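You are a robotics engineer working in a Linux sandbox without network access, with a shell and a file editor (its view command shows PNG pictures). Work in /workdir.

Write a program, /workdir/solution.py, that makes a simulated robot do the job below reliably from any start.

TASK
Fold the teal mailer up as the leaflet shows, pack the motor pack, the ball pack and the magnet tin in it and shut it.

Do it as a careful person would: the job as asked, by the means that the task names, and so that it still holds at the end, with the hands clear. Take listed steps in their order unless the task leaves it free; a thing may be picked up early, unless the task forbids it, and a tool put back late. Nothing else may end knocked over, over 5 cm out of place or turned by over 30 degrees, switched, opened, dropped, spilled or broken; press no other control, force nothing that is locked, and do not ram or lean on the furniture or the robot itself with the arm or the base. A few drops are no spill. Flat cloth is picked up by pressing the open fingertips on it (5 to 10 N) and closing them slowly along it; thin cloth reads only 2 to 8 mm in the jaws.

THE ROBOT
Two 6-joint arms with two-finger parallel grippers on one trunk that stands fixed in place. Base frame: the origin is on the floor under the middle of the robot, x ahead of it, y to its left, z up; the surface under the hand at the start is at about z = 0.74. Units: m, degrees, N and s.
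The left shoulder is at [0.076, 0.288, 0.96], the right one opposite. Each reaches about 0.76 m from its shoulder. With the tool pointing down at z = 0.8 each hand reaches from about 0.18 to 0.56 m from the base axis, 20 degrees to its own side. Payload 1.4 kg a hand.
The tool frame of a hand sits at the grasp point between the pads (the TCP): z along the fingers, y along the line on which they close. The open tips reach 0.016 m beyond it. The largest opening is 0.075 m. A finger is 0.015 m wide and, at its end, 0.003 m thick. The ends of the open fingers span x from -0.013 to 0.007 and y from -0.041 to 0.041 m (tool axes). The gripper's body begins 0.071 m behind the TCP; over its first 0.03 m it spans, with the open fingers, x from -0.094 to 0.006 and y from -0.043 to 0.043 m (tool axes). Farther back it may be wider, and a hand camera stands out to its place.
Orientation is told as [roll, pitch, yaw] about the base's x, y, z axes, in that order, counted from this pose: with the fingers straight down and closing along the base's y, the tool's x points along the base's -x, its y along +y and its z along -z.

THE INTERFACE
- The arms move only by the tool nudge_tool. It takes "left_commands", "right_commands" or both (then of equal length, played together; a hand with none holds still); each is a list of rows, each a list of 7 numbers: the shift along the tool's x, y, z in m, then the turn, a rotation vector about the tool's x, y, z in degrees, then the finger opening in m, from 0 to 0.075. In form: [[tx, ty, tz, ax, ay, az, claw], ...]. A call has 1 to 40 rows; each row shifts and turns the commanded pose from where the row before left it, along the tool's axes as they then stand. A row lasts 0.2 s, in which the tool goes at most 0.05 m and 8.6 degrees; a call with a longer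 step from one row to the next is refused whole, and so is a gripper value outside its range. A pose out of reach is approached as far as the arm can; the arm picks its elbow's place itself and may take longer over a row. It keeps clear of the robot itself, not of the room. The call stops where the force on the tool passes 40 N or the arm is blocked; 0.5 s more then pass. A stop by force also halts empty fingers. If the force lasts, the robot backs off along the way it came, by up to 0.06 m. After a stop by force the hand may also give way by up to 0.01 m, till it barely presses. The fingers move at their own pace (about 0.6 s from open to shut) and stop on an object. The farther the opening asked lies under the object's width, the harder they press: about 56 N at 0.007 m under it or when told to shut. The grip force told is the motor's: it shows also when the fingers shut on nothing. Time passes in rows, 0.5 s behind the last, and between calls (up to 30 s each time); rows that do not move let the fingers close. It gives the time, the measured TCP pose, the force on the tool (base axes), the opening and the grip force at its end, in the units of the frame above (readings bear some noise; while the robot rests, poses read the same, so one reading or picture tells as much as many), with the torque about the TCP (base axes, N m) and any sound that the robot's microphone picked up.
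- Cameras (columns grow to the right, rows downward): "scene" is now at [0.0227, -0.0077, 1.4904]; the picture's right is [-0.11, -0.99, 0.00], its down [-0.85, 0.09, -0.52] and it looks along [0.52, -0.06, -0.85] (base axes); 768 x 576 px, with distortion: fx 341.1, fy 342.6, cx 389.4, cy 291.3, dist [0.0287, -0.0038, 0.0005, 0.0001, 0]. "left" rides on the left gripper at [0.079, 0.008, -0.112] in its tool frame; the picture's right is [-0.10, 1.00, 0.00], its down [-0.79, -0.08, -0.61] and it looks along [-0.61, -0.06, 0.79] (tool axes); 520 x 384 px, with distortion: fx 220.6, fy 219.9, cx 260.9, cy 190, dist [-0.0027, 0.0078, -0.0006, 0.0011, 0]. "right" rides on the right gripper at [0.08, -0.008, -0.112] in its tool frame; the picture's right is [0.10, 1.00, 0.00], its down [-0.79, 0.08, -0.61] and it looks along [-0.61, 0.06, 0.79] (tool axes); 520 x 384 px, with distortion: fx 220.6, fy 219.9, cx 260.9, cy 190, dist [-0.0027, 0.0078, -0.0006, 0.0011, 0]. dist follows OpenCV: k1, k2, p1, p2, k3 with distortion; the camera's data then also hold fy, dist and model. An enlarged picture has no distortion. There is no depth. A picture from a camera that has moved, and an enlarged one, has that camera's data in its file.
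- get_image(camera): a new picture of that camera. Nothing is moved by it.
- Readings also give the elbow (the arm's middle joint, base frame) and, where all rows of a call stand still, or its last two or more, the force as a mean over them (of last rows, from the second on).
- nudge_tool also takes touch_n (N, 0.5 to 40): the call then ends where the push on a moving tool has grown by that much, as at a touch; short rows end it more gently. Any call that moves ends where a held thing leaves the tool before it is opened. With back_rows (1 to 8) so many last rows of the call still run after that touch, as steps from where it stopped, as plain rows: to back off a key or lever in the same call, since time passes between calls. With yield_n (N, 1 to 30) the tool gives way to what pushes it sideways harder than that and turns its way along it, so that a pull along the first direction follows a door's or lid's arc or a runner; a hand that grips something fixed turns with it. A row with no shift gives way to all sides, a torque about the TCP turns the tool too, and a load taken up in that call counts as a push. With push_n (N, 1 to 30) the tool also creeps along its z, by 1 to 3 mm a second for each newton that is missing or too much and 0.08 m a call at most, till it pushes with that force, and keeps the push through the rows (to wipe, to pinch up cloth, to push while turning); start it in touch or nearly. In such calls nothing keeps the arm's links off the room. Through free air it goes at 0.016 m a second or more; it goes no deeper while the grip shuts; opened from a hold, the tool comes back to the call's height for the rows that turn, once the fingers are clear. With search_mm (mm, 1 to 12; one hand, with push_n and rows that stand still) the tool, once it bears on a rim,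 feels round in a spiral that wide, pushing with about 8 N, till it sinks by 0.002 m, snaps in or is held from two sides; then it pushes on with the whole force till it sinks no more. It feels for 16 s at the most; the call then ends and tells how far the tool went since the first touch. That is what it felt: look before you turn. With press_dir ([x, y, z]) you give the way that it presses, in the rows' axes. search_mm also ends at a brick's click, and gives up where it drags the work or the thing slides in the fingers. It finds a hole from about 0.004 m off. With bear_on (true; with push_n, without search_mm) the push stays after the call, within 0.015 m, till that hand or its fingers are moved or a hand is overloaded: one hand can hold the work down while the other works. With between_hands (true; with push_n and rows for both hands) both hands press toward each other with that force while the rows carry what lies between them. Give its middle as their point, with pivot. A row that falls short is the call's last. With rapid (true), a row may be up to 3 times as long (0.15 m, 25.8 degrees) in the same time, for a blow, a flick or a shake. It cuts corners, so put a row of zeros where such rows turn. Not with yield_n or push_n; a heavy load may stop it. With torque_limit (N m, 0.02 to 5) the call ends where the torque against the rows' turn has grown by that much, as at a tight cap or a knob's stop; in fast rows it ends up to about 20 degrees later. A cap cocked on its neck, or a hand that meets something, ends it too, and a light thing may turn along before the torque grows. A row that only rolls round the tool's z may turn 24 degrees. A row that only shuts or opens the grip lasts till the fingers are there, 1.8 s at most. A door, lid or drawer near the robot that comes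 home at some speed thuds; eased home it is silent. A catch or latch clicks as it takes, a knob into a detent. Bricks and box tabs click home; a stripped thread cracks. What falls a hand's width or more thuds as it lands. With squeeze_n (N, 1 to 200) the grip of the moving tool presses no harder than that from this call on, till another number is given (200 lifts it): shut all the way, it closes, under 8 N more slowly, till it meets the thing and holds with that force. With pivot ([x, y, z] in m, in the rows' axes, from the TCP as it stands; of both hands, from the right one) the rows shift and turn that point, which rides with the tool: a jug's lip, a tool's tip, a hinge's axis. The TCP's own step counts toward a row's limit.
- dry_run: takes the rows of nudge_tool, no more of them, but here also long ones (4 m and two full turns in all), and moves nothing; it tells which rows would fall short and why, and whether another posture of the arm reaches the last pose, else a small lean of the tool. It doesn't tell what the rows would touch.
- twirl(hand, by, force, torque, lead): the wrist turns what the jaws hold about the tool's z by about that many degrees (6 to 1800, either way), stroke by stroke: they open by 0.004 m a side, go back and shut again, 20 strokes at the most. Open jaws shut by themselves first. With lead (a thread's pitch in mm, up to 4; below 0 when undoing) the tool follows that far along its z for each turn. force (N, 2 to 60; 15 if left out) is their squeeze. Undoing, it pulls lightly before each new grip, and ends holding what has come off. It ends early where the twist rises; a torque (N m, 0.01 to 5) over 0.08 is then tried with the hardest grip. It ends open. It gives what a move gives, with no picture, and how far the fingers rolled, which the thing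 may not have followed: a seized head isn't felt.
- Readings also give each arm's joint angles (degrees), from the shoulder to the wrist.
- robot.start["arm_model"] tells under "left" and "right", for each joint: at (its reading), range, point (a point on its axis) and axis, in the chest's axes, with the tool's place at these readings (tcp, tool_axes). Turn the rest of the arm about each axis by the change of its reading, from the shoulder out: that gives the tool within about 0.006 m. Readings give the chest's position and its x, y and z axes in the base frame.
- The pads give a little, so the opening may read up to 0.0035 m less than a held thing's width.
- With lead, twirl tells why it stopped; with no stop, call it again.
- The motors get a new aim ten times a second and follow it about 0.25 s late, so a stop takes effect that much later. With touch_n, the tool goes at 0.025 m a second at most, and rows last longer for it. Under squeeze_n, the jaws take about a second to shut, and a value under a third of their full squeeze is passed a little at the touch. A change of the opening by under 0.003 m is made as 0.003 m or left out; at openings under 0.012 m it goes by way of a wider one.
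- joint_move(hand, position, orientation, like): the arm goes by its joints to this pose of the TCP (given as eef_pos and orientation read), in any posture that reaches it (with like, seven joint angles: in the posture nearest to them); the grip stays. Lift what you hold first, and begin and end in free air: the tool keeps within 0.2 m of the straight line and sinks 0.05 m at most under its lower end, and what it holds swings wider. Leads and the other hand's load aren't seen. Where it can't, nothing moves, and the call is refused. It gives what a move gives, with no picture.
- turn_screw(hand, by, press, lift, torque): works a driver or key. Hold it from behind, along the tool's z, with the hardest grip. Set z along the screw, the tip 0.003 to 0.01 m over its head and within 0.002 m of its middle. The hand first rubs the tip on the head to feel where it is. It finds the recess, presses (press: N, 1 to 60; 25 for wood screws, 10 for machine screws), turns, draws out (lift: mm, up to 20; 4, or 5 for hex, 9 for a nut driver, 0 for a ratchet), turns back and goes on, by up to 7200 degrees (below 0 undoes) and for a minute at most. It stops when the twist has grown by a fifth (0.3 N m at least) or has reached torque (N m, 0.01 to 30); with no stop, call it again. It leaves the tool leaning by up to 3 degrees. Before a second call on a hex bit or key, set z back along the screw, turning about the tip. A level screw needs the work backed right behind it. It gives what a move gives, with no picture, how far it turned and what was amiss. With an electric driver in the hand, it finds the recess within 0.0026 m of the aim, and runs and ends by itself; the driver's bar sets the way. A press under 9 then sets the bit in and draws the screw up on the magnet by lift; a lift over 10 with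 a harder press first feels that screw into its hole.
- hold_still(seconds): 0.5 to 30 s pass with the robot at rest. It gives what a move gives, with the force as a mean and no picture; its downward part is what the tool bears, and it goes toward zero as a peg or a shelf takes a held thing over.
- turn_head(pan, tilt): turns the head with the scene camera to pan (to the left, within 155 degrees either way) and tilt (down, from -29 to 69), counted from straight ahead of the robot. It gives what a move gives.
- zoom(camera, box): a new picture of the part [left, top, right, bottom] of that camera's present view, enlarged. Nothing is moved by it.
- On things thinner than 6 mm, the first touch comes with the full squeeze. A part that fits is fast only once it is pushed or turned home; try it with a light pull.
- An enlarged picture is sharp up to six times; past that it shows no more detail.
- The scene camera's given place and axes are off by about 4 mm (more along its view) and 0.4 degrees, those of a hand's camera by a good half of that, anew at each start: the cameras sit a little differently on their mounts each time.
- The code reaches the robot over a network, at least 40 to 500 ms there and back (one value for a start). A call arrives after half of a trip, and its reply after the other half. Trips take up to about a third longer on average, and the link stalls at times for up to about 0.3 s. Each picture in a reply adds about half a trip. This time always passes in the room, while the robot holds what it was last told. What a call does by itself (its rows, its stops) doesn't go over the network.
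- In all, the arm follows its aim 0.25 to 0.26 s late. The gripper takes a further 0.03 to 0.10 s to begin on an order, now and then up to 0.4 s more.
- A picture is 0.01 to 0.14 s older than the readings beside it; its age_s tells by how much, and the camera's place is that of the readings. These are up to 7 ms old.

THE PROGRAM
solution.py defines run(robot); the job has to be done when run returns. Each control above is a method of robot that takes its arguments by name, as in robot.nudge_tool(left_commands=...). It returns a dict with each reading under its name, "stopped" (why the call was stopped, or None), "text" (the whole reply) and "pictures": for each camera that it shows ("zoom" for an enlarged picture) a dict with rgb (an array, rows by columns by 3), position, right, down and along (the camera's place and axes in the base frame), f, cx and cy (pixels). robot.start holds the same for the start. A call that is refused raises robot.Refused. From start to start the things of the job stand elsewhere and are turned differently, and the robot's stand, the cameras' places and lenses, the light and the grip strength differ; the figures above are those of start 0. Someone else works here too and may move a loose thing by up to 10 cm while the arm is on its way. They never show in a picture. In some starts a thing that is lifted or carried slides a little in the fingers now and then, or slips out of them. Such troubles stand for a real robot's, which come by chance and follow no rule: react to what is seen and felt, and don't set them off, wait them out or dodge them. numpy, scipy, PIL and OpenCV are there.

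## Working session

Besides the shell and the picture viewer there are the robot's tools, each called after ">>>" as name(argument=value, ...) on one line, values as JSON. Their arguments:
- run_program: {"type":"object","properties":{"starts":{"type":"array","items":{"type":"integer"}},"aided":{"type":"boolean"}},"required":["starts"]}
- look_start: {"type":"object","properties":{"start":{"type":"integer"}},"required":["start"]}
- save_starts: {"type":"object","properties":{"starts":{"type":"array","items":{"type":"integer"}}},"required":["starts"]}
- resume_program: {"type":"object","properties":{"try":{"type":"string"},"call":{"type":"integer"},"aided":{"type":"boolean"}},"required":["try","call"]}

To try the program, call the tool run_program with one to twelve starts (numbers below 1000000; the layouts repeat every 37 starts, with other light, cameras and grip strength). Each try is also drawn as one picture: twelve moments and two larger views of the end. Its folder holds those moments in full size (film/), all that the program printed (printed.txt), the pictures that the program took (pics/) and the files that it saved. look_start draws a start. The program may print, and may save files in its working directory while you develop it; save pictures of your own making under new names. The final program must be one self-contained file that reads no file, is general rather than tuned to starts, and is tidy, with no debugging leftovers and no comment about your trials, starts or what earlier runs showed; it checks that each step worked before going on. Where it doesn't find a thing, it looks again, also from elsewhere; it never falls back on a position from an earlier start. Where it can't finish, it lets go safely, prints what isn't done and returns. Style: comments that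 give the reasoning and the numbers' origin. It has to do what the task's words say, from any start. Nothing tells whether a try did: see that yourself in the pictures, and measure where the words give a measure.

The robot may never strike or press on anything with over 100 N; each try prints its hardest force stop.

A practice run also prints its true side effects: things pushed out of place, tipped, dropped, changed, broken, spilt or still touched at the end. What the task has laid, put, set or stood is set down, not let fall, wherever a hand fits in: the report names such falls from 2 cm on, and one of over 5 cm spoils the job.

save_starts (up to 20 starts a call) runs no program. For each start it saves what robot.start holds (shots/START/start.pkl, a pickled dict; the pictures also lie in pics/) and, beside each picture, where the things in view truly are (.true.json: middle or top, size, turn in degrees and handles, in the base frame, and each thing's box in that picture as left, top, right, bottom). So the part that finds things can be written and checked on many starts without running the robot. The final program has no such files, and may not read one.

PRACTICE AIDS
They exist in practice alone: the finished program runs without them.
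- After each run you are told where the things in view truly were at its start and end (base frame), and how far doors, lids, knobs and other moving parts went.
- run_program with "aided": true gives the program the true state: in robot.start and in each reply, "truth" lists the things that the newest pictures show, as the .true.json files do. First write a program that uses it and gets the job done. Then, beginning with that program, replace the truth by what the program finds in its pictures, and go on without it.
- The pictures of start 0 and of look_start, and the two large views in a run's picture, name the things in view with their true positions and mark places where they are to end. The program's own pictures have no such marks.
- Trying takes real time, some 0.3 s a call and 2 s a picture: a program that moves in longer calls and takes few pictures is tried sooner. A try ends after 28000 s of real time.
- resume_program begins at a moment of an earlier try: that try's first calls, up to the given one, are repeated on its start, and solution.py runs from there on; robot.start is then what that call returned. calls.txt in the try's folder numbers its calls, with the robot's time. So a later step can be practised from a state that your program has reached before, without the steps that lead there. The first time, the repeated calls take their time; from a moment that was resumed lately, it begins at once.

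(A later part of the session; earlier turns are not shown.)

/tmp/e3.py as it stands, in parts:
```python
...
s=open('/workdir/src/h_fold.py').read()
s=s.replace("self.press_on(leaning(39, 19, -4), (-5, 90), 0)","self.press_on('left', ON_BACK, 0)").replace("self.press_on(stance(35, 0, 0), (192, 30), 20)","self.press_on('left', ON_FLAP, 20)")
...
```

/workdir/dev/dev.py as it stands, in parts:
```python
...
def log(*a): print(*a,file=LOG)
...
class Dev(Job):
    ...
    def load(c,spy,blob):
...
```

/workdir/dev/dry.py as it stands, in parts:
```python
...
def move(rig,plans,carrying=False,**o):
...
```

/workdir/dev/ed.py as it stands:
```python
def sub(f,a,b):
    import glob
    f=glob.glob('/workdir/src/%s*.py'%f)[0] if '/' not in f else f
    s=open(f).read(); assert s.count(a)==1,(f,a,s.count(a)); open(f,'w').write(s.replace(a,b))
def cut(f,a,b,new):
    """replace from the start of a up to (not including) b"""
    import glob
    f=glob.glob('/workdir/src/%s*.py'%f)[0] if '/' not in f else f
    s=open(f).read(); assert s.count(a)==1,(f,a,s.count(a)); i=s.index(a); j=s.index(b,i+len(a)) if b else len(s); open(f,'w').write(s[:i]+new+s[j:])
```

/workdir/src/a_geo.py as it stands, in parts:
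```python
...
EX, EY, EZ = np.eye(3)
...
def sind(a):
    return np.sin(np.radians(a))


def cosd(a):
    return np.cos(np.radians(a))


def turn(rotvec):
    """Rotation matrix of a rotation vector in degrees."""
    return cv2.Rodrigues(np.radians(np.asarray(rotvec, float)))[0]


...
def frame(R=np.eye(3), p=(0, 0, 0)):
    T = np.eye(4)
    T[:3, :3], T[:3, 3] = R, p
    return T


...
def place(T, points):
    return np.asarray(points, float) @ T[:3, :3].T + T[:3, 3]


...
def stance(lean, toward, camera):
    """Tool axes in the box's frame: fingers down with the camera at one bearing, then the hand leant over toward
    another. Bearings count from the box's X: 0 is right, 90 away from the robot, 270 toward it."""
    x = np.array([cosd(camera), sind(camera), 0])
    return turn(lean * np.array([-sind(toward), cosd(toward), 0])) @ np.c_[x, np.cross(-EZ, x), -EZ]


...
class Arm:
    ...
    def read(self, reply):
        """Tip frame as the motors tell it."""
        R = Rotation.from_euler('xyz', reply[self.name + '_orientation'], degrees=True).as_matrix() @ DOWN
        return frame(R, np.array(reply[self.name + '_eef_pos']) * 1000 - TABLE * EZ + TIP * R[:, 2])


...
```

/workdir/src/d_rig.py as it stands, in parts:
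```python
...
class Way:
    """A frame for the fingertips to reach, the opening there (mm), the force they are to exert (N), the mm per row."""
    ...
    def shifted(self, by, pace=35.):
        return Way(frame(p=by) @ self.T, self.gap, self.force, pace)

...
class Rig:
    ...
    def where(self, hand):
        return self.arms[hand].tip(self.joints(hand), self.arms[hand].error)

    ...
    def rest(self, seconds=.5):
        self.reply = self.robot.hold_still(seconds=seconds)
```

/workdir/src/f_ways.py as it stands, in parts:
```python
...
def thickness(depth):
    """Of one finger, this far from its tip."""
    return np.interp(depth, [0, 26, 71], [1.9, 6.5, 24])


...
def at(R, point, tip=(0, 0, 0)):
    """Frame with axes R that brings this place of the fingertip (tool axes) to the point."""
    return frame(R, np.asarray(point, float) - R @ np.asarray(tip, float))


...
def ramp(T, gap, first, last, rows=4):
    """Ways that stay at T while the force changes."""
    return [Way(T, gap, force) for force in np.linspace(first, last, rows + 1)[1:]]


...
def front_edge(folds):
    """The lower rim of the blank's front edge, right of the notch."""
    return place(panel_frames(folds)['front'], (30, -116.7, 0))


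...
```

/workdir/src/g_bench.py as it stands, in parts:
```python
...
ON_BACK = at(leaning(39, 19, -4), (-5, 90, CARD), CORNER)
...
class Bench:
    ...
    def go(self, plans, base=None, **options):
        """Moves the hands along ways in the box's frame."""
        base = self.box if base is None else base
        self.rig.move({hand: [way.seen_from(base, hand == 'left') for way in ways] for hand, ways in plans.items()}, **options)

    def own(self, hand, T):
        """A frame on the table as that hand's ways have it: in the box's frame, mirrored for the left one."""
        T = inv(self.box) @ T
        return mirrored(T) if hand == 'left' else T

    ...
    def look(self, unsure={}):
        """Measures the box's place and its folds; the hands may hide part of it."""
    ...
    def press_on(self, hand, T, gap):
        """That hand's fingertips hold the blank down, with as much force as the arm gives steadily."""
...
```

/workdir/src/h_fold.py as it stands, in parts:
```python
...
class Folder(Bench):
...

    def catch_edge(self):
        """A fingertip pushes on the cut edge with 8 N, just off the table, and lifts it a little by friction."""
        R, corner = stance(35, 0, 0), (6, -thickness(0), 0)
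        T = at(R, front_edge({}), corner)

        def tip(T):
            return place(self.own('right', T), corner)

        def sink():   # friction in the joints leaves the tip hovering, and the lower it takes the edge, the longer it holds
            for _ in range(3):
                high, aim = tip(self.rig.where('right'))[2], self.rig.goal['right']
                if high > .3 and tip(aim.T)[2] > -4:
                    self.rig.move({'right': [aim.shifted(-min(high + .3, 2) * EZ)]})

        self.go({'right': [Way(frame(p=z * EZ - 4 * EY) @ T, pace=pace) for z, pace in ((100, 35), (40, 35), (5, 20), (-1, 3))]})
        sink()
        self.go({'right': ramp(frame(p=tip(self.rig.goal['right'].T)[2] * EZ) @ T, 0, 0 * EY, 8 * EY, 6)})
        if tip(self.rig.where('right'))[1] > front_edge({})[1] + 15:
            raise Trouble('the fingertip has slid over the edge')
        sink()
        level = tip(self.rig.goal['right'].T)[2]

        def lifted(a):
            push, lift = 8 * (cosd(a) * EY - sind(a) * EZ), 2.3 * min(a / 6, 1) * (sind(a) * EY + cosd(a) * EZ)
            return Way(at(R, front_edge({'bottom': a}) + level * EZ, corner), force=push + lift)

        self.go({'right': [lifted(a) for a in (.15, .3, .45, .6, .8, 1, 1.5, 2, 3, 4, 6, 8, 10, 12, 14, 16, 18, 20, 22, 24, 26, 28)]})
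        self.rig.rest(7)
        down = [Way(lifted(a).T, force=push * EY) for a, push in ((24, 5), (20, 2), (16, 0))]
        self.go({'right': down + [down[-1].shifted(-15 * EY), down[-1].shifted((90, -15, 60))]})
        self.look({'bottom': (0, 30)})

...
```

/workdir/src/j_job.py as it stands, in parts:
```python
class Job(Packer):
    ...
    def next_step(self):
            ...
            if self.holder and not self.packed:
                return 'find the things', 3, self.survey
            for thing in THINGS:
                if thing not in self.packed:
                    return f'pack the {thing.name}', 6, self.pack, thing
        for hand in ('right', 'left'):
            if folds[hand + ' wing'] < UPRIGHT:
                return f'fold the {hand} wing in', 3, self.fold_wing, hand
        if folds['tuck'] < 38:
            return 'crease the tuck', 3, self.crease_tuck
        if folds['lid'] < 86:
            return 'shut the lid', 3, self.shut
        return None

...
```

```bash
cd /workdir; for s in 6 7 12 17; do echo == $s; W=130 dev/lg 073_start$s | sed -n '/STEP raise/,/STEP fold the front/p' | grep -v "^STEP\|lift_edge:12[5-9][5-9]\|press_on" ; done
```

```text
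== 6
  ~403/459 #81 box [366.8 -5.3 0.2] true-est [5.2 -0.7 -0.2] tilt 0
catch_edge:1226 #82 | r [26 -122 4] e[1.1 0.2 1.4] f[-6 1 -11]
sink:1224 #83 | r [26 -122 4] e[1.1 0.2 2.1] f[-8 1 -15]
sink:1224 #84 | r [26 -122 3] e[1.3 0.1 2.3] f[-8 1 -17]
catch_edge:1228 #85 | r [27 -114 4] e[1.4 4.5 3. ] f[-11 9 -20]
sink:1224 #86 | r [27 -114 3] e[1.4 4.4 3. ] f[-10 9 -20]
catch_edge:1238 #87 | r [20 -69 87] e[-4.6 30.8 6.9] f[0 0 -1]
catch_edge:1241 #89 | r [115 -128 106] e[0.3 -1. -0.8] f[1 0 2]
  ~339/394 #90 box [366.9 -5.3 0.2] true-est [5.1 -0.7 -0.2] tilt 0
  ~341/395 #91 box [366.9 -5.3 0.2] true-est [5.1 -0.7 -0.2] tilt 0
catch_edge:1226 #92 | r [25 -123 4] e[-0.1 -0.9 1.3] f[-5 0 -9]
sink:1224 #93 | r [25 -123 4] e[0. -0.9 1.9] f[-6 1 -13]
catch_edge:1228 #94 | r [25 -114 4] e[-0.2 4.4 1.9] f[-5 8 -9]
sink:1224 #95 | r [25 -114 4] e[-0.2 4.5 2.8] f[-7 8 -14]
sink:1224 #96 | r [25 -114 4] e[-0.2 4.4 3.4] f[-9 9 -18]
sink:1224 #97 | r [25 -114 4] e[-0.2 4.4 4.1] f[-11 9 -22]
catch_edge:1238 #98 | r [21 -70 87] e[-4.5 28.9 7.4] f[-1 1 -4]
catch_edge:1241 #100 | r [117 -131 106] e[1.8 -3.1 -0.7] f[-2 0 -5]
  ~326/386 #101 box [367.1 -5.3 0.2] true-est [4.9 -0.7 -0.2] tilt 1
  ~325/393 #102 box [367.1 -5.2 0.2] true-est [4.9 -0.8 -0.2] tilt 1
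catch_edge:1226 #103 | r [25 -125 4] e[-0.1 -2.4 1.2] f[-4 1 -9]
catch_edge:1228 #104 | r [26 -114 4] e[0.8 4.5 1.8] f[-6 8 -11]
sink:1224 #105 | r [26 -114 4] e[0.8 4.5 2.9] f[-9 8 -17]
sink:1224 #106 | r [26 -115 4] e[0.5 4. 3.6] f[-11 9 -21]
sink:1224 #107 | r [26 -115 4] e[0.5 3.9 4.2] f[-13 9 -25]
catch_edge:1238 #108 | r [26 -95 81] e[0.6 4.5 1.1] f[-3 7 -6]
catch_edge:1241 #110 | r [116 -127 106] e[1.2 0.2 -0.6] f[0 0 0]
  ~317/384 #111 box [367.4 -5.3 0.3] true-est [5.6 -0.7 -0.3] tilt 6 R 7
  ~322/387 #112 box [367.4 -5.3 0.2] true-est [5.6 -0.7 -0.2] tilt 6 R 7
lift_edge:1254 #113 | r [14 -116 12] e[-0.1 4.4 2.1] f[-6 5 -10]
  ~313/339 #118 box [367.5 -5.3 0.3] true-est [24.5 -0.7 -0.3] tilt 49 R 50
== 7
  ~388/457 #83 box [342.7 -0.6 1.1] true-est [0.3 -0.4 -0.1] tilt 0
catch_edge:1226 #84 | r [26 -123 4] e[0.7 0.1 1.1] f[-5 0 -9]
catch_edge:1228 #85 | r [25 -114 4] e[-0.4 4.6 1.8] f[-5 8 -9]
sink:1224 #86 | r [25 -114 4] e[-0.5 4.3 2.6] f[-8 9 -14]
sink:1224 #87 | r [24 -114 4] e[-0.8 4.3 3. ] f[-9 9 -16]
catch_edge:1238 #88 | r [20 -69 89] e[-4.7 30.4 7.7] f[-2 1 -4]
catch_edge:1241 #90 | r [116 -128 108] e[1.3 -0.5 0.3] f[-3 0 -5]
  ~326/396 #91 box [342.7 -0.7 1.1] true-est [0.3 -0.3 -0.1] tilt 0
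  ~327/396 #92 box [342.7 -0.7 1.1] true-est [0.3 -0.3 -0.1] tilt 0
catch_edge:1226 #93 | r [25 -122 4] e[0.2 0.7 1.3] f[-4 1 -8]
catch_edge:1228 #94 | r [25 -114 4] e[-0.3 4.3 1.8] f[-5 8 -10]
sink:1224 #95 | r [25 -114 4] e[-0.3 4.2 2.6] f[-8 8 -15]
sink:1224 #96 | r [24 -115 3] e[-0.7 4.1 2.8] f[-8 8 -16]
catch_edge:1238 #97 | r [20 -71 88] e[-4.7 28.6 7.1] f[-1 1 -3]
catch_edge:1241 #99 | r [115 -127 108] e[0.2 0.8 0.5] f[-2 0 -3]
  ~326/393 #100 box [342.7 -0.6 1.1] true-est [0.3 -0.4 -0.1] tilt 0
  ~327/396 #101 box [342.7 -0.7 1.1] true-est [0.3 -0.3 -0.1] tilt 0
catch_edge:1226 #102 | r [26 -123 4] e[1. -0.3 1.2] f[-5 0 -10]
catch_edge:1228 #103 | r [26 -114 4] e[0.8 4.5 1.8] f[-7 8 -12]
sink:1224 #104 | r [26 -114 4] e[1.1 4.5 2.3] f[-9 8 -16]
catch_edge:1238 #105 | r [26 -95 82] e[1.3 4.8 -0.1] f[-1 7 -3]
catch_edge:1241 #107 | r [117 -127 108] e[1.5 -0.1 -0.4] f[-1 0 -2]
  ~309/388 #108 box [343.1 -0.5 1. ] true-est [-0.1 -0.5 -0. ] tilt 6 R 6
  ~311/386 #109 box [343. -0.4 1. ] true-est [-0. -0.6 -0. ] tilt 6 R 6
lift_edge:1254 #110 | r [13 -116 10] e[-1.1 4.3 1.6] f[-2 5 -3]
  ~310/339 #115 box [343.1 -0.6 1. ] true-est [18.9 -0.4 -0. ] tilt 50 R 50
== 12
  ~383/454 #77 box [368.9 -1.9 1.6] true-est [0.1 0.9 -0.6] tilt 0
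catch_edge:1226 #78 | r [26 -123 3] e[1.3 -0.2 1. ] f[-5 0 -9]
catch_edge:1228 #79 | r [27 -115 4] e[1.5 3.5 1.8] f[-6 8 -12]
sink:1224 #80 | r [27 -115 4] e[1.5 3.3 2.4] f[-7 9 -15]
catch_edge:1238 #81 | r [23 -70 87] e[-2.5 29.2 5.5] f[0 1 0]
catch_edge:1241 #83 | r [117 -126 107] e[2.2 1.1 -1.3] f[1 0 3]
  ~321/393 #84 box [368.9 -1.8 1.6] true-est [0.1 0.8 -0.6] tilt 1
  ~322/396 #85 box [368.9 -1.9 1.6] true-est [0.1 0.9 -0.6] tilt 1
catch_edge:1226 #86 | r [26 -122 4] e[1.3 0.3 1.1] f[-5 1 -9]
catch_edge:1228 #87 | r [27 -116 4] e[1.8 2.9 1.2] f[-5 9 -9]
catch_edge:1238 #88 | r [27 -94 83] e[2. 5.5 0.5] f[-2 8 -5]
catch_edge:1241 #90 | r [116 -128 109] e[1.4 -0.5 -0.7] f[0 0 0]
  ~318/394 #91 box [369.1 -1.8 1.6] true-est [0.9 0.8 -0.6] tilt 8 R 8
  ~316/394 #92 box [369.2 -1.9 1.6] true-est [0.8 0.9 -0.6] tilt 8 R 8
lift_edge:1254 #93 | r [15 -116 18] e[0.2 3.4 1.3] f[-2 5 -5]
  ~302/343 #98 box [369.3 -1.9 1.6] true-est [19.7 0.9 -0.6] tilt 50 R 50
== 17
  ~353/412 #56 box [356.6 3.1 -1.3] true-est [7.4 -1.1 -0.7] tilt 0
catch_edge:1226 #57 | r [25 -122 2] e[-0.1 1. -0. ] f[0 0 0]
catch_edge:1228 #58 | r [25 -116 3] e[0.4 2.7 0.7] f[-3 8 -5]
catch_edge:1238 #59 | r [26 -96 82] e[0.8 3.5 -0.4] f[0 7 -2]
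catch_edge:1241 #61 | r [117 -128 111] e[1.9 -1. 1.1] f[-5 1 -10]
  ~313/376 #62 box [356.9 3.2 -1.3] true-est [7.1 -1.2 -0.7] tilt 7 R 7
  ~307/372 #63 box [356.9 3.1 -1.3] true-est [7.1 -1.1 -0.7] tilt 7 R 7
lift_edge:1254 #64 | r [14 -117 15] e[-0.2 2.8 2.6] f[-9 6 -15]
  ~299/327 #69 box [356.9 3.1 -1.2] true-est [26.1 -2.1 -0.8] tilt 50 R 51
```

```bash
cd /workdir; python3 - <<'E'
exec(open('/workdir/dev/ed.py').read())
sub('j_',"if folds['tuck'] < 38:","if folds['tuck'] < 20:")
E
cat > dev/x_catch.py <<'E'
def trial(s,tag,roll=0,lean=35,P=8,sinks=(3,3),stages=(1.5,4,11),z0=-1):
    R, corner = turn(EX*roll)@stance(lean, 0, 0), (6, -thickness(0), 0)
    T = at(R, front_edge({}), corner); out=[]
    def tip(T): return place(s.own('right', T), corner)
    def sink(n):
        for _ in range(n):
            high, aim = tip(s.rig.where('right'))[2], s.rig.goal['right']
            if high > .3 and tip(aim.T)[2] > -4: s.rig.move({'right': [aim.shifted(-min(high + .3, 2) * EZ)]})
    def note(): p=tip(s.rig.where('right'))-front_edge({}); out.append('y%.1f z%.1f/%.1f'%(p[1],p[2],tip(s.rig.goal['right'].T)[2]))
    s.go({'right': [Way(frame(p=z * EZ - 4 * EY) @ T, pace=pace) for z, pace in ((40, 35), (5, 20), (z0, 3))]})
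    sink(sinks[0]); note()
    s.go({'right': ramp(frame(p=tip(s.rig.goal['right'].T)[2] * EZ) @ T, 0, 0 * EY, P * EY, 6)})
    sink(sinks[1]); note()
    level = tip(s.rig.goal['right'].T)[2]
    def lifted(a):
        push, lift = P * (cosd(a) * EY - sind(a) * EZ), 2.3 * min(a / 6, 1) * (sind(a) * EY + cosd(a) * EZ)
        return Way(at(R, front_edge({'bottom': a}) + level * EZ, corner), force=push + lift)
    last=0; spy=s.rig.robot
    for st in stages:
        s.go({'right':[lifted(a) for a in (.15, .3, .45, .6, .8, 1, 1.5, 2, 3, 4, 6, 8, 10,11) if last<a<=st]}); last=st
        spy.zoom(camera='scene',box=[330,230,450,320]); a=spy.ang['back'] if 'back' in spy.fresh else np.nan
        p=tip(s.rig.where('right')); e=front_edge({'bottom':a}) if a==a else p*np.nan
        out.append('| a%.1f dy%.1f dz%.1f'%(a,p[1]-e[1],p[2]-e[2]))
        if p[1]-e[1]>15: break
    down=Way(lifted(last).T); s.go({'right':[down,down.shifted(-15*EY),down.shifted((0,-15,30))]})
    log('TRIAL',tag,*out)
def exp(s):
    s.press_on('left', ON_BACK, 0); s.look()
    s.go({'right':[Way(at(stance(35,0,0),front_edge({})+(0,-4,100)))]})
    for k in range(3):
        trial(s,'base'); trial(s,'nosink',sinks=(0,0)); trial(s,'roll8',roll=8,lean=40); trial(s,'P11',P=11); trial(s,'P5',P=5)
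E
./mk runs/070_start6/s079.state '' dev/x_catch.py
```

```text
(no output)
```

>>> resume_program(try="070_start6", call=79, aided=true)

```text
start 6: the program ran to its end; ended at 180 s after 30 calls; force stops 1, the hardest at 45 N; side effects: mailer back is still touched; picture: runs/074_start6/film.png
truly, at the start (base frame, m): teal mailer middle [0.361, -0.106, 0.741], turned -83.0 degrees; motor pack middle [0.34, 0.275, 0.749], turned 1.0 degrees; teal mailer inside top [0.365, -0.105, 0.743], turned -83.0 degrees; ball pack middle [0.473, 0.265, 0.748], turned 164.0 degrees; magnet tin middle [0.396, -0.403, 0.748], turned 25.0 degrees; teal mailer left inner wall middle [0.338, 0.092, 0.741], turned to 0.0 degrees (shut 90.0, open 0.0); teal mailer front wall middle [0.276, -0.116, 0.741], turned to 0.0 degrees (shut 90.0, open 0.0); teal mailer left wall top middle [0.342, 0.058, 0.741], turned to 0.0 degrees (shut 90.0, open 0.0); teal mailer left outer wall middle [0.346, 0.023, 0.741], turned to -0.0 degrees (shut 90.0, open 0.0); teal mailer right front ear middle [0.291, -0.233, 0.741], turned to -0.0 degrees (shut 90.0, open 0.0); teal mailer left front ear middle [0.264, 0.003, 0.741], turned to -0.0 degrees (shut 90.0, open 0.0); teal mailer right outer wall middle [0.376, -0.235, 0.741], turned to -0.0 degrees (shut 90.0, open 0.0); teal mailer left back ear middle [0.431, 0.022, 0.741], turned to 0.0 degrees (shut 90.0, open 0.0); teal mailer back wall middle [0.446, -0.096, 0.741], turned to -0.0 degrees (shut 90.0, open 0.0); teal mailer right wall top middle [0.38, -0.269, 0.741], turned to 0.0 degrees (shut 90.0, open 0.0); teal mailer right back ear middle [0.458, -0.214, 0.741], turned to 0.0 degrees (shut 90.0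, open 0.0)
truly, at the end (base frame, m): teal mailer middle [0.381, -0.006, 0.742], turned -90.0 degrees; motor pack middle [0.362, 0.38, 0.749], turned -15.0 degrees; teal mailer inside top [0.385, -0.006, 0.743], turned -90.0 degrees; ball pack middle [0.54, 0.259, 0.748], turned -150.0 degrees; magnet tin middle [0.396, -0.403, 0.748], turned 25.0 degrees; teal mailer back wall middle [0.467, -0.005, 0.741], turned to 0.0 degrees (shut 90.0, open 0.0); teal mailer front wall middle [0.296, -0.006, 0.742], turned to 0.4 degrees (shut 90.0, open 0.0); teal mailer lid middle [0.551, -0.005, 0.742], turned to 0.1 degrees (shut 90.0, open 0.0); teal mailer right front ear middle [0.298, -0.125, 0.742], turned to 0.0 degrees (shut 90.0, open 0.0); teal mailer left back ear middle [0.465, 0.113, 0.742], turned to 0.1 degrees (shut 90.0, open 0.0); teal mailer right back ear middle [0.466, -0.124, 0.742], turned to 0.2 degrees (shut 90.0, open 0.0); teal mailer left lid wing middle [0.551, 0.105, 0.742], turned to 0.2 degrees (shut 90.0, open 0.0); teal mailer right lid wing middle [0.551, -0.115, 0.742], turned to 0.2 degrees (shut 90.0, open 0.0); teal mailer left outer wall middle [0.381, 0.124, 0.742], turned to 0.1 degrees (shut 90.0, open 0.0); teal mailer right outer wall middle [0.382, -0.136, 0.742], turned to -0.0 degrees (shut 90.0, open 0.0); teal mailer left front ear middle [0.297, 0.113, 0.742], turned to 0.0 degrees (shut 90.0, open 0.0)
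truly, parts that move: teal mailer left inner wall turns from 90 (shut) to 0 (open) degrees: 0 at the start, 0 to 0 on the way, -0 at the end; teal mailer front wall turns from 90 (shut) to 0 (open) degrees: 0 at the start, -0.1 to 4.2 on the way, 0.4 at the end; teal mailer left wall top turns from 90 (shut) to 0 (open) degrees: 0 at the start, 0 to 0.5 on the way, 0.5 at the end; teal mailer left outer wall turns from 90 (shut) to 0 (open) degrees: -0 at the start, -0 to 0.4 on the way, 0.1 at the end; teal mailer right front ear turns from 90 (shut) to 0 (open) degrees: -0 at the start, -0 to 0.1 on the way, 0 at the end; teal mailer left front ear turns from 90 (shut) to 0 (open) degrees: -0 at the start, -0 to 0.1 on the way, 0 at the end; teal mailer right outer wall turns from 90 (shut) to 0 (open) degrees: -0 at the start, -0 to 0.9 on the way, -0 at the end; teal mailer left back ear turns from 90 (shut) to 0 (open) degrees: 0 at the start, 0 to 0.1 on the way, 0.1 at the end
^^^^^^^^
  File "solution.py", line 681, in move
    raise Trouble(self.reply['stopped'] or 'a pose was out of reach')
<run_path>.Trouble: stopped in row 3 (right hand): the force on the tool passed its limit at 45 N (the readings are from after the stop); the commanded pose is now the measured one
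```

```bash
cd /workdir; grep -h "TRIAL\|!!\|Error\|END" runs/074*/log.txt | sort -s -k2,2 | cut -c1-170
```

```text
END #109 real 34 s
   !! 109 stopped in row 3 (right hand): the force on the tool passed its limit at 45 N (the readings are from after the stop); the commanded pose is now the measured one
TRIAL base y-3.7 z0.1/-2.2 y4.8 z0.2/-3.1 | a0.9 dy4.9 dz1.4 | a2.8 dy5.6 dz2.1 | a8.8 dy6.8 dz4.9
TRIAL nosink y-3.8 z0.7/-1.0 y4.9 z0.3/-1.0 | a1.7 dy5.2 dz0.9 | a3.8 dy5.5 dz2.0 | a9.8 dy7.1 dz4.8
```

```bash
cd /workdir; W=150 dev/lg 074 | tail -12
```

```text
trial:1833 #104 | r [26 -123 4] e[0.6 -0.3 1.8] f[-12 4 -19]
sink:1831 #105 | r [26 -123 4] e[0.7 -0.4 2.6] f[-16 6 -26]
sink:1831 #106 | r [26 -123 4] e[0.7 -0.4 3.5] f[-20 7 -33]
sink:1831 #107 | r [26 -124 4] e[0.6 -0.8 3.8] f[-22 7 -36]
trial:1835 #108 | r [28 -119 3] e[2.3 0.2 3.6] f[-25 17 -41]
   !! 109 stopped in row 3 (right hand): the force on the tool passed its limit at 45 N (the readings are from after the stop); the commanded pose is 
trial:1843 #109 | r [26 -120 4] e[0. 0. 0.] f[0 0 0]
    (exp if 'exp' in globals() else Job.work)(s); print('DONE')
Trouble: stopped in row 3 (right hand): the force on the tool passed its limit at 45 N (the readings are from after the stop); the commanded pose is n
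PRINT ^^^^^^^^
Trouble: stopped in row 3 (right hand): the force on the tool passed its limit at 45 N (the readings are from after the stop); the commanded pose is n
END #109 real 34 s
```

```bash
cd /workdir; cat > dev/x_catch.py <<'E'
def trial(s,tag,roll=0,lean=35,P=8,stages=(11,),z0=-1.5,angles=(.15, .3, .45, .6, .8, 1, 1.5, 2, 3, 4, 6, 8, 10,11),pre=0,lift=2.3):
    R, corner = turn(EX*roll)@stance(lean, 0, 0), (6, -thickness(0), 0)
    T = at(R, front_edge({}), corner); out=[]
    def tip(T): return place(s.own('right', T), corner)
    def note(): p=tip(s.rig.where('right'))-front_edge({}); out.append('y%.1f z%.1f F%.0f'%(p[1],p[2],s.rig.load('right')[2]))
    s.go({'right': [Way(frame(p=z * EZ - 4 * EY) @ T, pace=pace) for z, pace in ((40, 35), (5, 20), (z0, 3))]}); note()
    level=z0+pre
    s.go({'right': ramp(frame(p=level * EZ) @ T, 0, 0 * EY, P * EY, 6)}); note()
    def lifted(a):
        push, up = P * (cosd(a) * EY - sind(a) * EZ), lift * min(a / 6, 1) * (sind(a) * EY + cosd(a) * EZ)
        return Way(at(R, front_edge({'bottom': a}) + level * EZ, corner), force=push + up)
    last=0; spy=s.rig.robot
    for st in stages:
        s.go({'right':[lifted(a) for a in angles if last<a<=st]}); last=st
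        spy.zoom(camera='scene',box=[330,230,450,380]); a,f=[spy.ang[n] if n in spy.fresh else np.nan for n in('back','front')]
        p=tip(s.rig.where('right')); e=front_edge({'bottom':np.nan_to_num(a),'front':np.nan_to_num(f)})
        out.append('| a%.1f f%.1f dy%.1f dz%.1f'%(a,f,p[1]-e[1],p[2]-e[2]))
        if p[1]-e[1]>15: break
    down=Way(lifted(last).T); s.go({'right':[down,down.shifted(-15*EY),down.shifted((0,-15,30))]})
    log('TRIAL',tag,*out)
def exp(s):
    s.press_on('left', ON_BACK, 0); s.look()
    s.go({'right':[Way(at(stance(35,0,0),front_edge({})+(0,-4,100)))]})
    slow=np.r_[np.arange(.15,1.5,.15),np.arange(1.5,11.1,.5)]
    for k in range(4):
        trial(s,'base'); trial(s,'slow',angles=slow); trial(s,'roll6',roll=6,lean=38,z0=-1); trial(s,'P5',P=5.5); trial(s,'P11',P=10.5); s.look()
E
./mk runs/070_start6/s079.state '' dev/x_catch.py
```

```text
(no output)
```

>>> resume_program(try="070_start6", call=79, aided=true)

```text
start 6: the program ran to its end; ended at 367 s after 108 calls; force stops 0; side effects: mailer back is still touched; picture: runs/075_start6/film.png
truly, at the start (base frame, m): teal mailer middle [0.361, -0.106, 0.741], turned -83.0 degrees; motor pack middle [0.34, 0.275, 0.749], turned 1.0 degrees; teal mailer inside top [0.365, -0.105, 0.743], turned -83.0 degrees; ball pack middle [0.473, 0.265, 0.748], turned 164.0 degrees; magnet tin middle [0.396, -0.403, 0.748], turned 25.0 degrees; teal mailer left inner wall middle [0.338, 0.092, 0.741], turned to 0.0 degrees (shut 90.0, open 0.0); teal mailer front wall middle [0.276, -0.116, 0.741], turned to 0.0 degrees (shut 90.0, open 0.0); teal mailer left wall top middle [0.342, 0.058, 0.741], turned to 0.0 degrees (shut 90.0, open 0.0); teal mailer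 left outer wall middle [0.346, 0.023, 0.741], turned to -0.0 degrees (shut 90.0, open 0.0); teal mailer right front ear middle [0.291, -0.233, 0.741], turned to -0.0 degrees (shut 90.0, open 0.0); teal mailer left front ear middle [0.264, 0.003, 0.741], turned to -0.0 degrees (shut 90.0, open 0.0); teal mailer right outer wall middle [0.376, -0.235, 0.741], turned to -0.0 degrees (shut 90.0, open 0.0); teal mailer left back ear middle [0.431, 0.022, 0.741], turned to 0.0 degrees (shut 90.0, open 0.0); teal mailer back wall middle [0.446, -0.096, 0.741], turned to -0.0 degrees (shut 90.0, open 0.0); teal mailer right wall top middle [0.38, -0.269, 0.741], turned to 0.0 degrees (shut 90.0, open 0.0); teal mailer right back ear middle [0.458, -0.214, 0.741], turned to 0.0 degrees (shut 90.0, open 0.0)
truly, at the end (base frame, m): teal mailer middle [0.374, -0.005, 0.742], turned -90.0 degrees; motor pack middle [0.362, 0.38, 0.749], turned -15.0 degrees; teal mailer inside top [0.378, -0.005, 0.743], turned -90.0 degrees; ball pack middle [0.54, 0.259, 0.748], turned -150.0 degrees; magnet tin middle [0.396, -0.403, 0.748], turned 25.0 degrees; teal mailer back wall middle [0.46, -0.004, 0.741], turned to 0.1 degrees (shut 90.0, open 0.0); teal mailer lid middle [0.544, -0.004, 0.741], turned to 0.0 degrees (shut 90.0, open 0.0); teal mailer front wall middle [0.289, -0.005, 0.742], turned to 0.3 degrees (shut 90.0, open 0.0); teal mailer left back ear middle [0.458, 0.114, 0.742], turned to 0.2 degrees (shut 90.0, open 0.0); teal mailer right back ear middle [0.459, -0.123, 0.742], turned to 0.2 degrees (shut 90.0, open 0.0); teal mailer right front ear middle [0.291, -0.124, 0.742], turned to -0.0 degrees (shut 90.0, open 0.0); teal mailer left lid wing middle [0.543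, 0.106, 0.742], turned to 0.1 degrees (shut 90.0, open 0.0); teal mailer right lid wing middle [0.545, -0.114, 0.742], turned to 0.1 degrees (shut 90.0, open 0.0); teal mailer tuck flap middle [0.624, -0.003, 0.742], turned to -0.0 degrees (shut 90.0, open 0.0); teal mailer left outer wall middle [0.373, 0.125, 0.742], turned to 0.3 degrees (shut 90.0, open 0.0); teal mailer right outer wall middle [0.375, -0.135, 0.742], turned to 0.3 degrees (shut 90.0, open 0.0)
truly, parts that move: teal mailer left inner wall turns from 90 (shut) to 0 (open) degrees: 0 at the start, 0 to 0 on the way, -0 at the end; teal mailer front wall turns from 90 (shut) to 0 (open) degrees: 0 at the start, 0 to 4.5 on the way, 0.3 at the end; teal mailer left wall top turns from 90 (shut) to 0 (open) degrees: 0 at the start, 0 to 0.5 on the way, 0.5 at the end; teal mailer left outer wall turns from 90 (shut) to 0 (open) degrees: -0 at the start, -0 to 0.8 on the way, 0.3 at the end; teal mailer right front ear turns from 90 (shut) to 0 (open) degrees: -0 at the start, -0.1 to 0.1 on the way, -0 at the end; teal mailer left front ear turns from 90 (shut) to 0 (open) degrees: -0 at the start, -0 to 0.1 on the way, -0 at the end; teal mailer right outer wall turns from 90 (shut) to 0 (open) degrees: -0 at the start, -0 to 0.8 on the way, 0.3 at the end; teal mailer left back ear turns from 90 (shut) to 0 (open) degrees: 0 at the start, 0 to 0.2 on the way, 0.2 at the end
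DONE
```

```bash
cd /workdir; grep -h "TRIAL\|!!\|Error\|END\|~" runs/075*/log.txt | sort -s -k2,2 | cut -c1-170
```

```text
  ~282/358 #109 box [367.7 -4.9 0.4] true-est [5.3 -0.1 -0.4] tilt 0
  ~281/353 #135 box [368.3 -4.9 0.4] true-est [5.7 -0.1 -0.4] tilt 0
  ~280/353 #161 box [368.7 -4.7 0.4] true-est [5.3 -0.3 -0.4] tilt 0
  ~277/351 #187 box [368.9 -4.5 0.3] true-est [5.1 -0.5 -0.3] tilt 0
END #187 real 140 s
  ~401/459 #82 box [367. -4.9 0.3] true-est [5. -0.1 -0.3] tilt 0
TRIAL P11 y-3.6 z0.1 F6 y6.1 z1.6 F-3 | a9.6 f4.5 dy7.2 dz0.1
TRIAL P11 y-3.0 z0.3 F2 y5.7 z0.7 F-0 | a9.4 f4.3 dy7.0 dz0.5
TRIAL P11 y-3.3 z0.3 F3 y5.6 z0.9 F-1 | a9.4 f4.3 dy6.6 dz0.2
TRIAL P11 y-4.3 z-0.1 F7 y5.1 z0.6 F4 | a9.6 f4.3 dy6.7 dz0.8
TRIAL P5 y-3.2 z-0.1 F7 y3.9 z0.0 F7 | a9.7 f3.6 dy5.1 dz0.3
TRIAL P5 y-3.8 z0.8 F2 y4.1 z1.4 F-0 | a0.0 f0.9 dy24.0 dz38.5
TRIAL P5 y-2.8 z0.3 F2 y3.8 z0.5 F1 | a9.9 f3.7 dy5.0 dz0.5
TRIAL P5 y-3.0 z1.3 F1 y3.7 z1.0 F-0 | a0.1 f0.5 dy19.0 dz37.7
TRIAL base y-4.0 z0.1 F1 y4.8 z0.6 F-0 | a9.5 f3.9 dy5.9 dz1.0
TRIAL base y-2.1 z0.2 F2 y4.7 z0.6 F-1 | a9.7 f3.9 dy5.9 dz0.6
TRIAL base y-3.1 z0.3 F2 y4.4 z0.7 F1 | a10.1 f4.1 dy5.5 dz0.2
TRIAL base y-3.3 z0.0 F7 y4.5 z0.4 F4 | a9.6 f3.9 dy5.7 dz0.8
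TRIAL roll6 y-4.4 z1.0 F2 y5.2 z1.3 F2 | a9.7 f4.0 dy6.3 dz1.9
TRIAL roll6 y-4.3 z0.6 F7 y5.3 z1.2 F-3 | a9.0 f3.6 dy6.1 dz1.8
TRIAL roll6 y-3.0 z0.8 F2 y5.0 z1.1 F4 | a9.9 f4.0 dy6.1 dz1.5
TRIAL roll6 y-3.3 z2.4 F0 y5.0 z2.8 F-1 | a9.4 f4.1 dy6.1 dz2.3
TRIAL slow y-2.7 z0.9 F1 y4.6 z0.3 F5 | a9.5 f4.0 dy6.0 dz0.7
TRIAL slow y-3.1 z0.1 F4 y4.7 z0.5 F2 | a9.7 f3.9 dy5.7 dz0.3
TRIAL slow y-3.4 z1.1 F1 y4.7 z0.6 F0 | a9.8 f4.1 dy5.9 dz1.2
TRIAL slow y-3.8 z0.0 F4 y4.7 z2.1 F1 | a9.8 f4.1 dy6.0 dz1.0
```

```bash
cd /workdir; python3 - <<'E'
exec(open('/workdir/dev/ed.py').read())
cut('h_',"    def catch_edge(self):","        self.go({'right': [lifted(a) for a in (.15",'''    def catch_edge(self):
        """A fingertip pushes on the cut edge with 10 N, just off the table, and lifts it a little by friction."""
        R, corner, level = turn(EX * 3) @ stance(38, 0, 0), (6, -thickness(0), 0), -1.3

        def lifted(a, push=10.):   # the crease resists with 2.3 N at the edge
            along, across = cosd(a) * EY - sind(a) * EZ, sind(a) * EY + cosd(a) * EZ
            return Way(at(R, front_edge({'bottom': a}) + level * EZ, corner), force=push * along + 2.3 * min(a / 6, 1) * across)

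        self.go({'right': [lifted(0, 0).shifted((0, -4, z), pace) for z, pace in ((100, 35), (40, 35), (6, 20), (0, 3))]})
        high = place(self.own('right', self.rig.where('right')), corner)[2]
        level -= np.clip(high - 1, 0, 1.5)   # friction in the joints may leave the tip hovering
        self.go({'right': [lifted(0, 0).shifted(-4 * EY)] + [lifted(0, push) for push in np.linspace(1, 10, 7)]})
''')
sub('h_',"down = [Way(lifted(a).T, force=push * EY) for a, push in ((24, 5), (20, 2), (16, 0))]","down = [Way(lifted(a).T, force=push * EY) for a, push in ((24, 6), (20, 2), (16, 0))]")
sub('h_',"""        self.rig.rest(7)
        down =""","""        self.rig.rest(7)
        down =""")
E
sed -n '/def catch_edge/,/def lift_edge/p' src/h_fold.py; python3 dev/dry.py 5 15 2>&1 | grep catch; ./mk - 'fold the front'
```

```text
    def catch_edge(self):
        """A fingertip pushes on the cut edge with 10 N, just off the table, and lifts it a little by friction."""
        R, corner, level = turn(EX * 3) @ stance(38, 0, 0), (6, -thickness(0), 0), -1.3

        def lifted(a, push=10.):   # the crease resists with 2.3 N at the edge
            along, across = cosd(a) * EY - sind(a) * EZ, sind(a) * EY + cosd(a) * EZ
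            return Way(at(R, front_edge({'bottom': a}) + level * EZ, corner), force=push * along + 2.3 * min(a / 6, 1) * across)

        self.go({'right': [lifted(0, 0).shifted((0, -4, z), pace) for z, pace in ((100, 35), (40, 35), (6, 20), (0, 3))]})
        high = place(self.own('right', self.rig.where('right')), corner)[2]
        level -= np.clip(high - 1, 0, 1.5)   # friction in the joints may leave the tip hovering
        self.go({'right': [lifted(0, 0).shifted(-4 * EY)] + [lifted(0, push) for push in np.linspace(1, 10, 7)]})
        self.go({'right': [lifted(a) for a in (.15, .3, .45, .6, .8, 1, 1.5, 2, 3, 4, 6, 8, 10, 12, 14, 16, 18, 20, 22, 24, 26, 28)]})
        self.rig.rest(7)
        down = [Way(lifted(a).T, force=push * EY) for a, push in ((24, 6), (20, 2), (16, 0))]
        self.go({'right': down + [down[-1].shifted(-15 * EY), down[-1].shifted((90, -15, 60))]})
        self.look({'bottom': (0, 30)})

    def lift_edge(self, overlap):
4 [15] catch_edge:65 right J3 23 q[ 54  18 152 -24  71 -31] body 0 fore
8 [15] catch_edge:68 right J3 23 q[ 54  20 152 -25  71 -32] body 3 fore
10 [15] catch_edge:69 right J3 23 q[ 54  19 152 -24  71 -32] body 3 fore
1 [15] catch_edge:72 right J3 24 q[ 55   6 151 -11  72 -30] body 1 fore
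```

```bash
cd /workdir; W=220 dev/lg 073_start11 | sed -n '/STEP clear/,/STEP lay/p' | head -30; sed -n 40,46p runs/073_start11/calls.txt | cut -c1-200; grep -l "left the tool" runs/0[67]*/log.txt | head -20
```

```text
STEP clear the table #40 t=38
pick:1559 #41 | l [402 -59 67] e[0.6 -2.1 0.7] f[-1 1 -3] g59.5
pick:1564 #43 | l [402 -56 8] e[1. 0.3 1.3] f[-1 1 -4] g59.5
pick:1565 #44 | l [402 -56 7] e[0.9 0.4 1.1] f[-1 1 -3]
PRINT Trying to clear the table: the motor pack is not between the fingers
STEP take stock #44 t=49
back_out:1129 #45 | l [403 -55 8] e[0.6 1.1 0.6] f[0 0 -1]
back_out:1137 #46 | l [439 -78 75] e[1. 1.3 -0.3] f[0 0 1]
back_out:1140 #47 | l [520 -215 211] e[0.6 0.3 0.5] f[0 0 -1]
back_out:1129 #48 | r [232 -130 211] e[0.1 0. -0. ] f[0 0 0]
back_out:1137 #49 | r [236 -129 239] e[-1.8 -0.3 -1.2] f[0 0 2]
back_out:1139 #50 | r [241 -61 210] e[1.1 -0.7 -0.4] f[0 0 0]
back_out:1140 #51 | r [234 -119 210] e[-0.3 0.4 -0.4] f[0 0 1]
  ~flat #55 box [447.9 -162.7 -7.2] true-est [6.1 1.7 0.2] tilt 0
  ~423/487 #57 box [447.6 -162.6 -7.2] true-est [6.4 1.6 0.2] tilt 0
  things moto [459. 321.] 119 m0.8 d[1. 2.] | ball [581. 292.] 151 m0.7 d[2. 3.] | magn [ 503. -418.] 4 m0.4 d[8. 3.] packed 
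STEP clear the table #61 t=58
pick:1559 #62 | l [483 -50 66] e[1.9 -0.2 0.1] f[0 0 -1] g59.8
pick:1564 #64 | l [482 -48 6] e[0.8 0.7 0. ] f[0 0 0] g59.8
pick:1565 #65 | l [482 -47 6] e[0.6 1.7 -0.3] f[0 -1 2] g33.2
set_down:1573 #66 | l [513 -30 7] e[0.5 -0.1 1.4] f[1 2 -4] g33.2
set_down:1577 #67 | l [513 -30 5] e[0.2 -0.3 0.1] f[0 1 -1] g41.2
move_aside:1612 #68 | l [513 -30 76] e[0.1 0.2 0.2] f[0 0 0] g41.2
move_aside:1613 #69 | l [520 -213 211] e[0.1 1. 0.9] f[0 0 -2] | r [233 -119 210] e[-0.8 -0.3 -0.3] f[0 0 1]
  things moto [481. 349.] 29 m0.8 d[1. 2.] | ball [581. 292.] 151 m0.7 d[2. 3.] | magn [ 503. -418.] 124 m0.4 d[8. 3.] packed 
STEP lay the mailer straight #73 t=84
40 41.0 s zoom
41 43.4 s nudge_tool
42 43.6 s get_image
43 45.1 s nudge_tool
44 48.6 s nudge_tool
45 49.4 s nudge_tool
46 50.6 s nudge_tool
runs/064_start2/log.txt
runs/069_start13/log.txt
runs/070_start1/log.txt
runs/070_start10/log.txt
```

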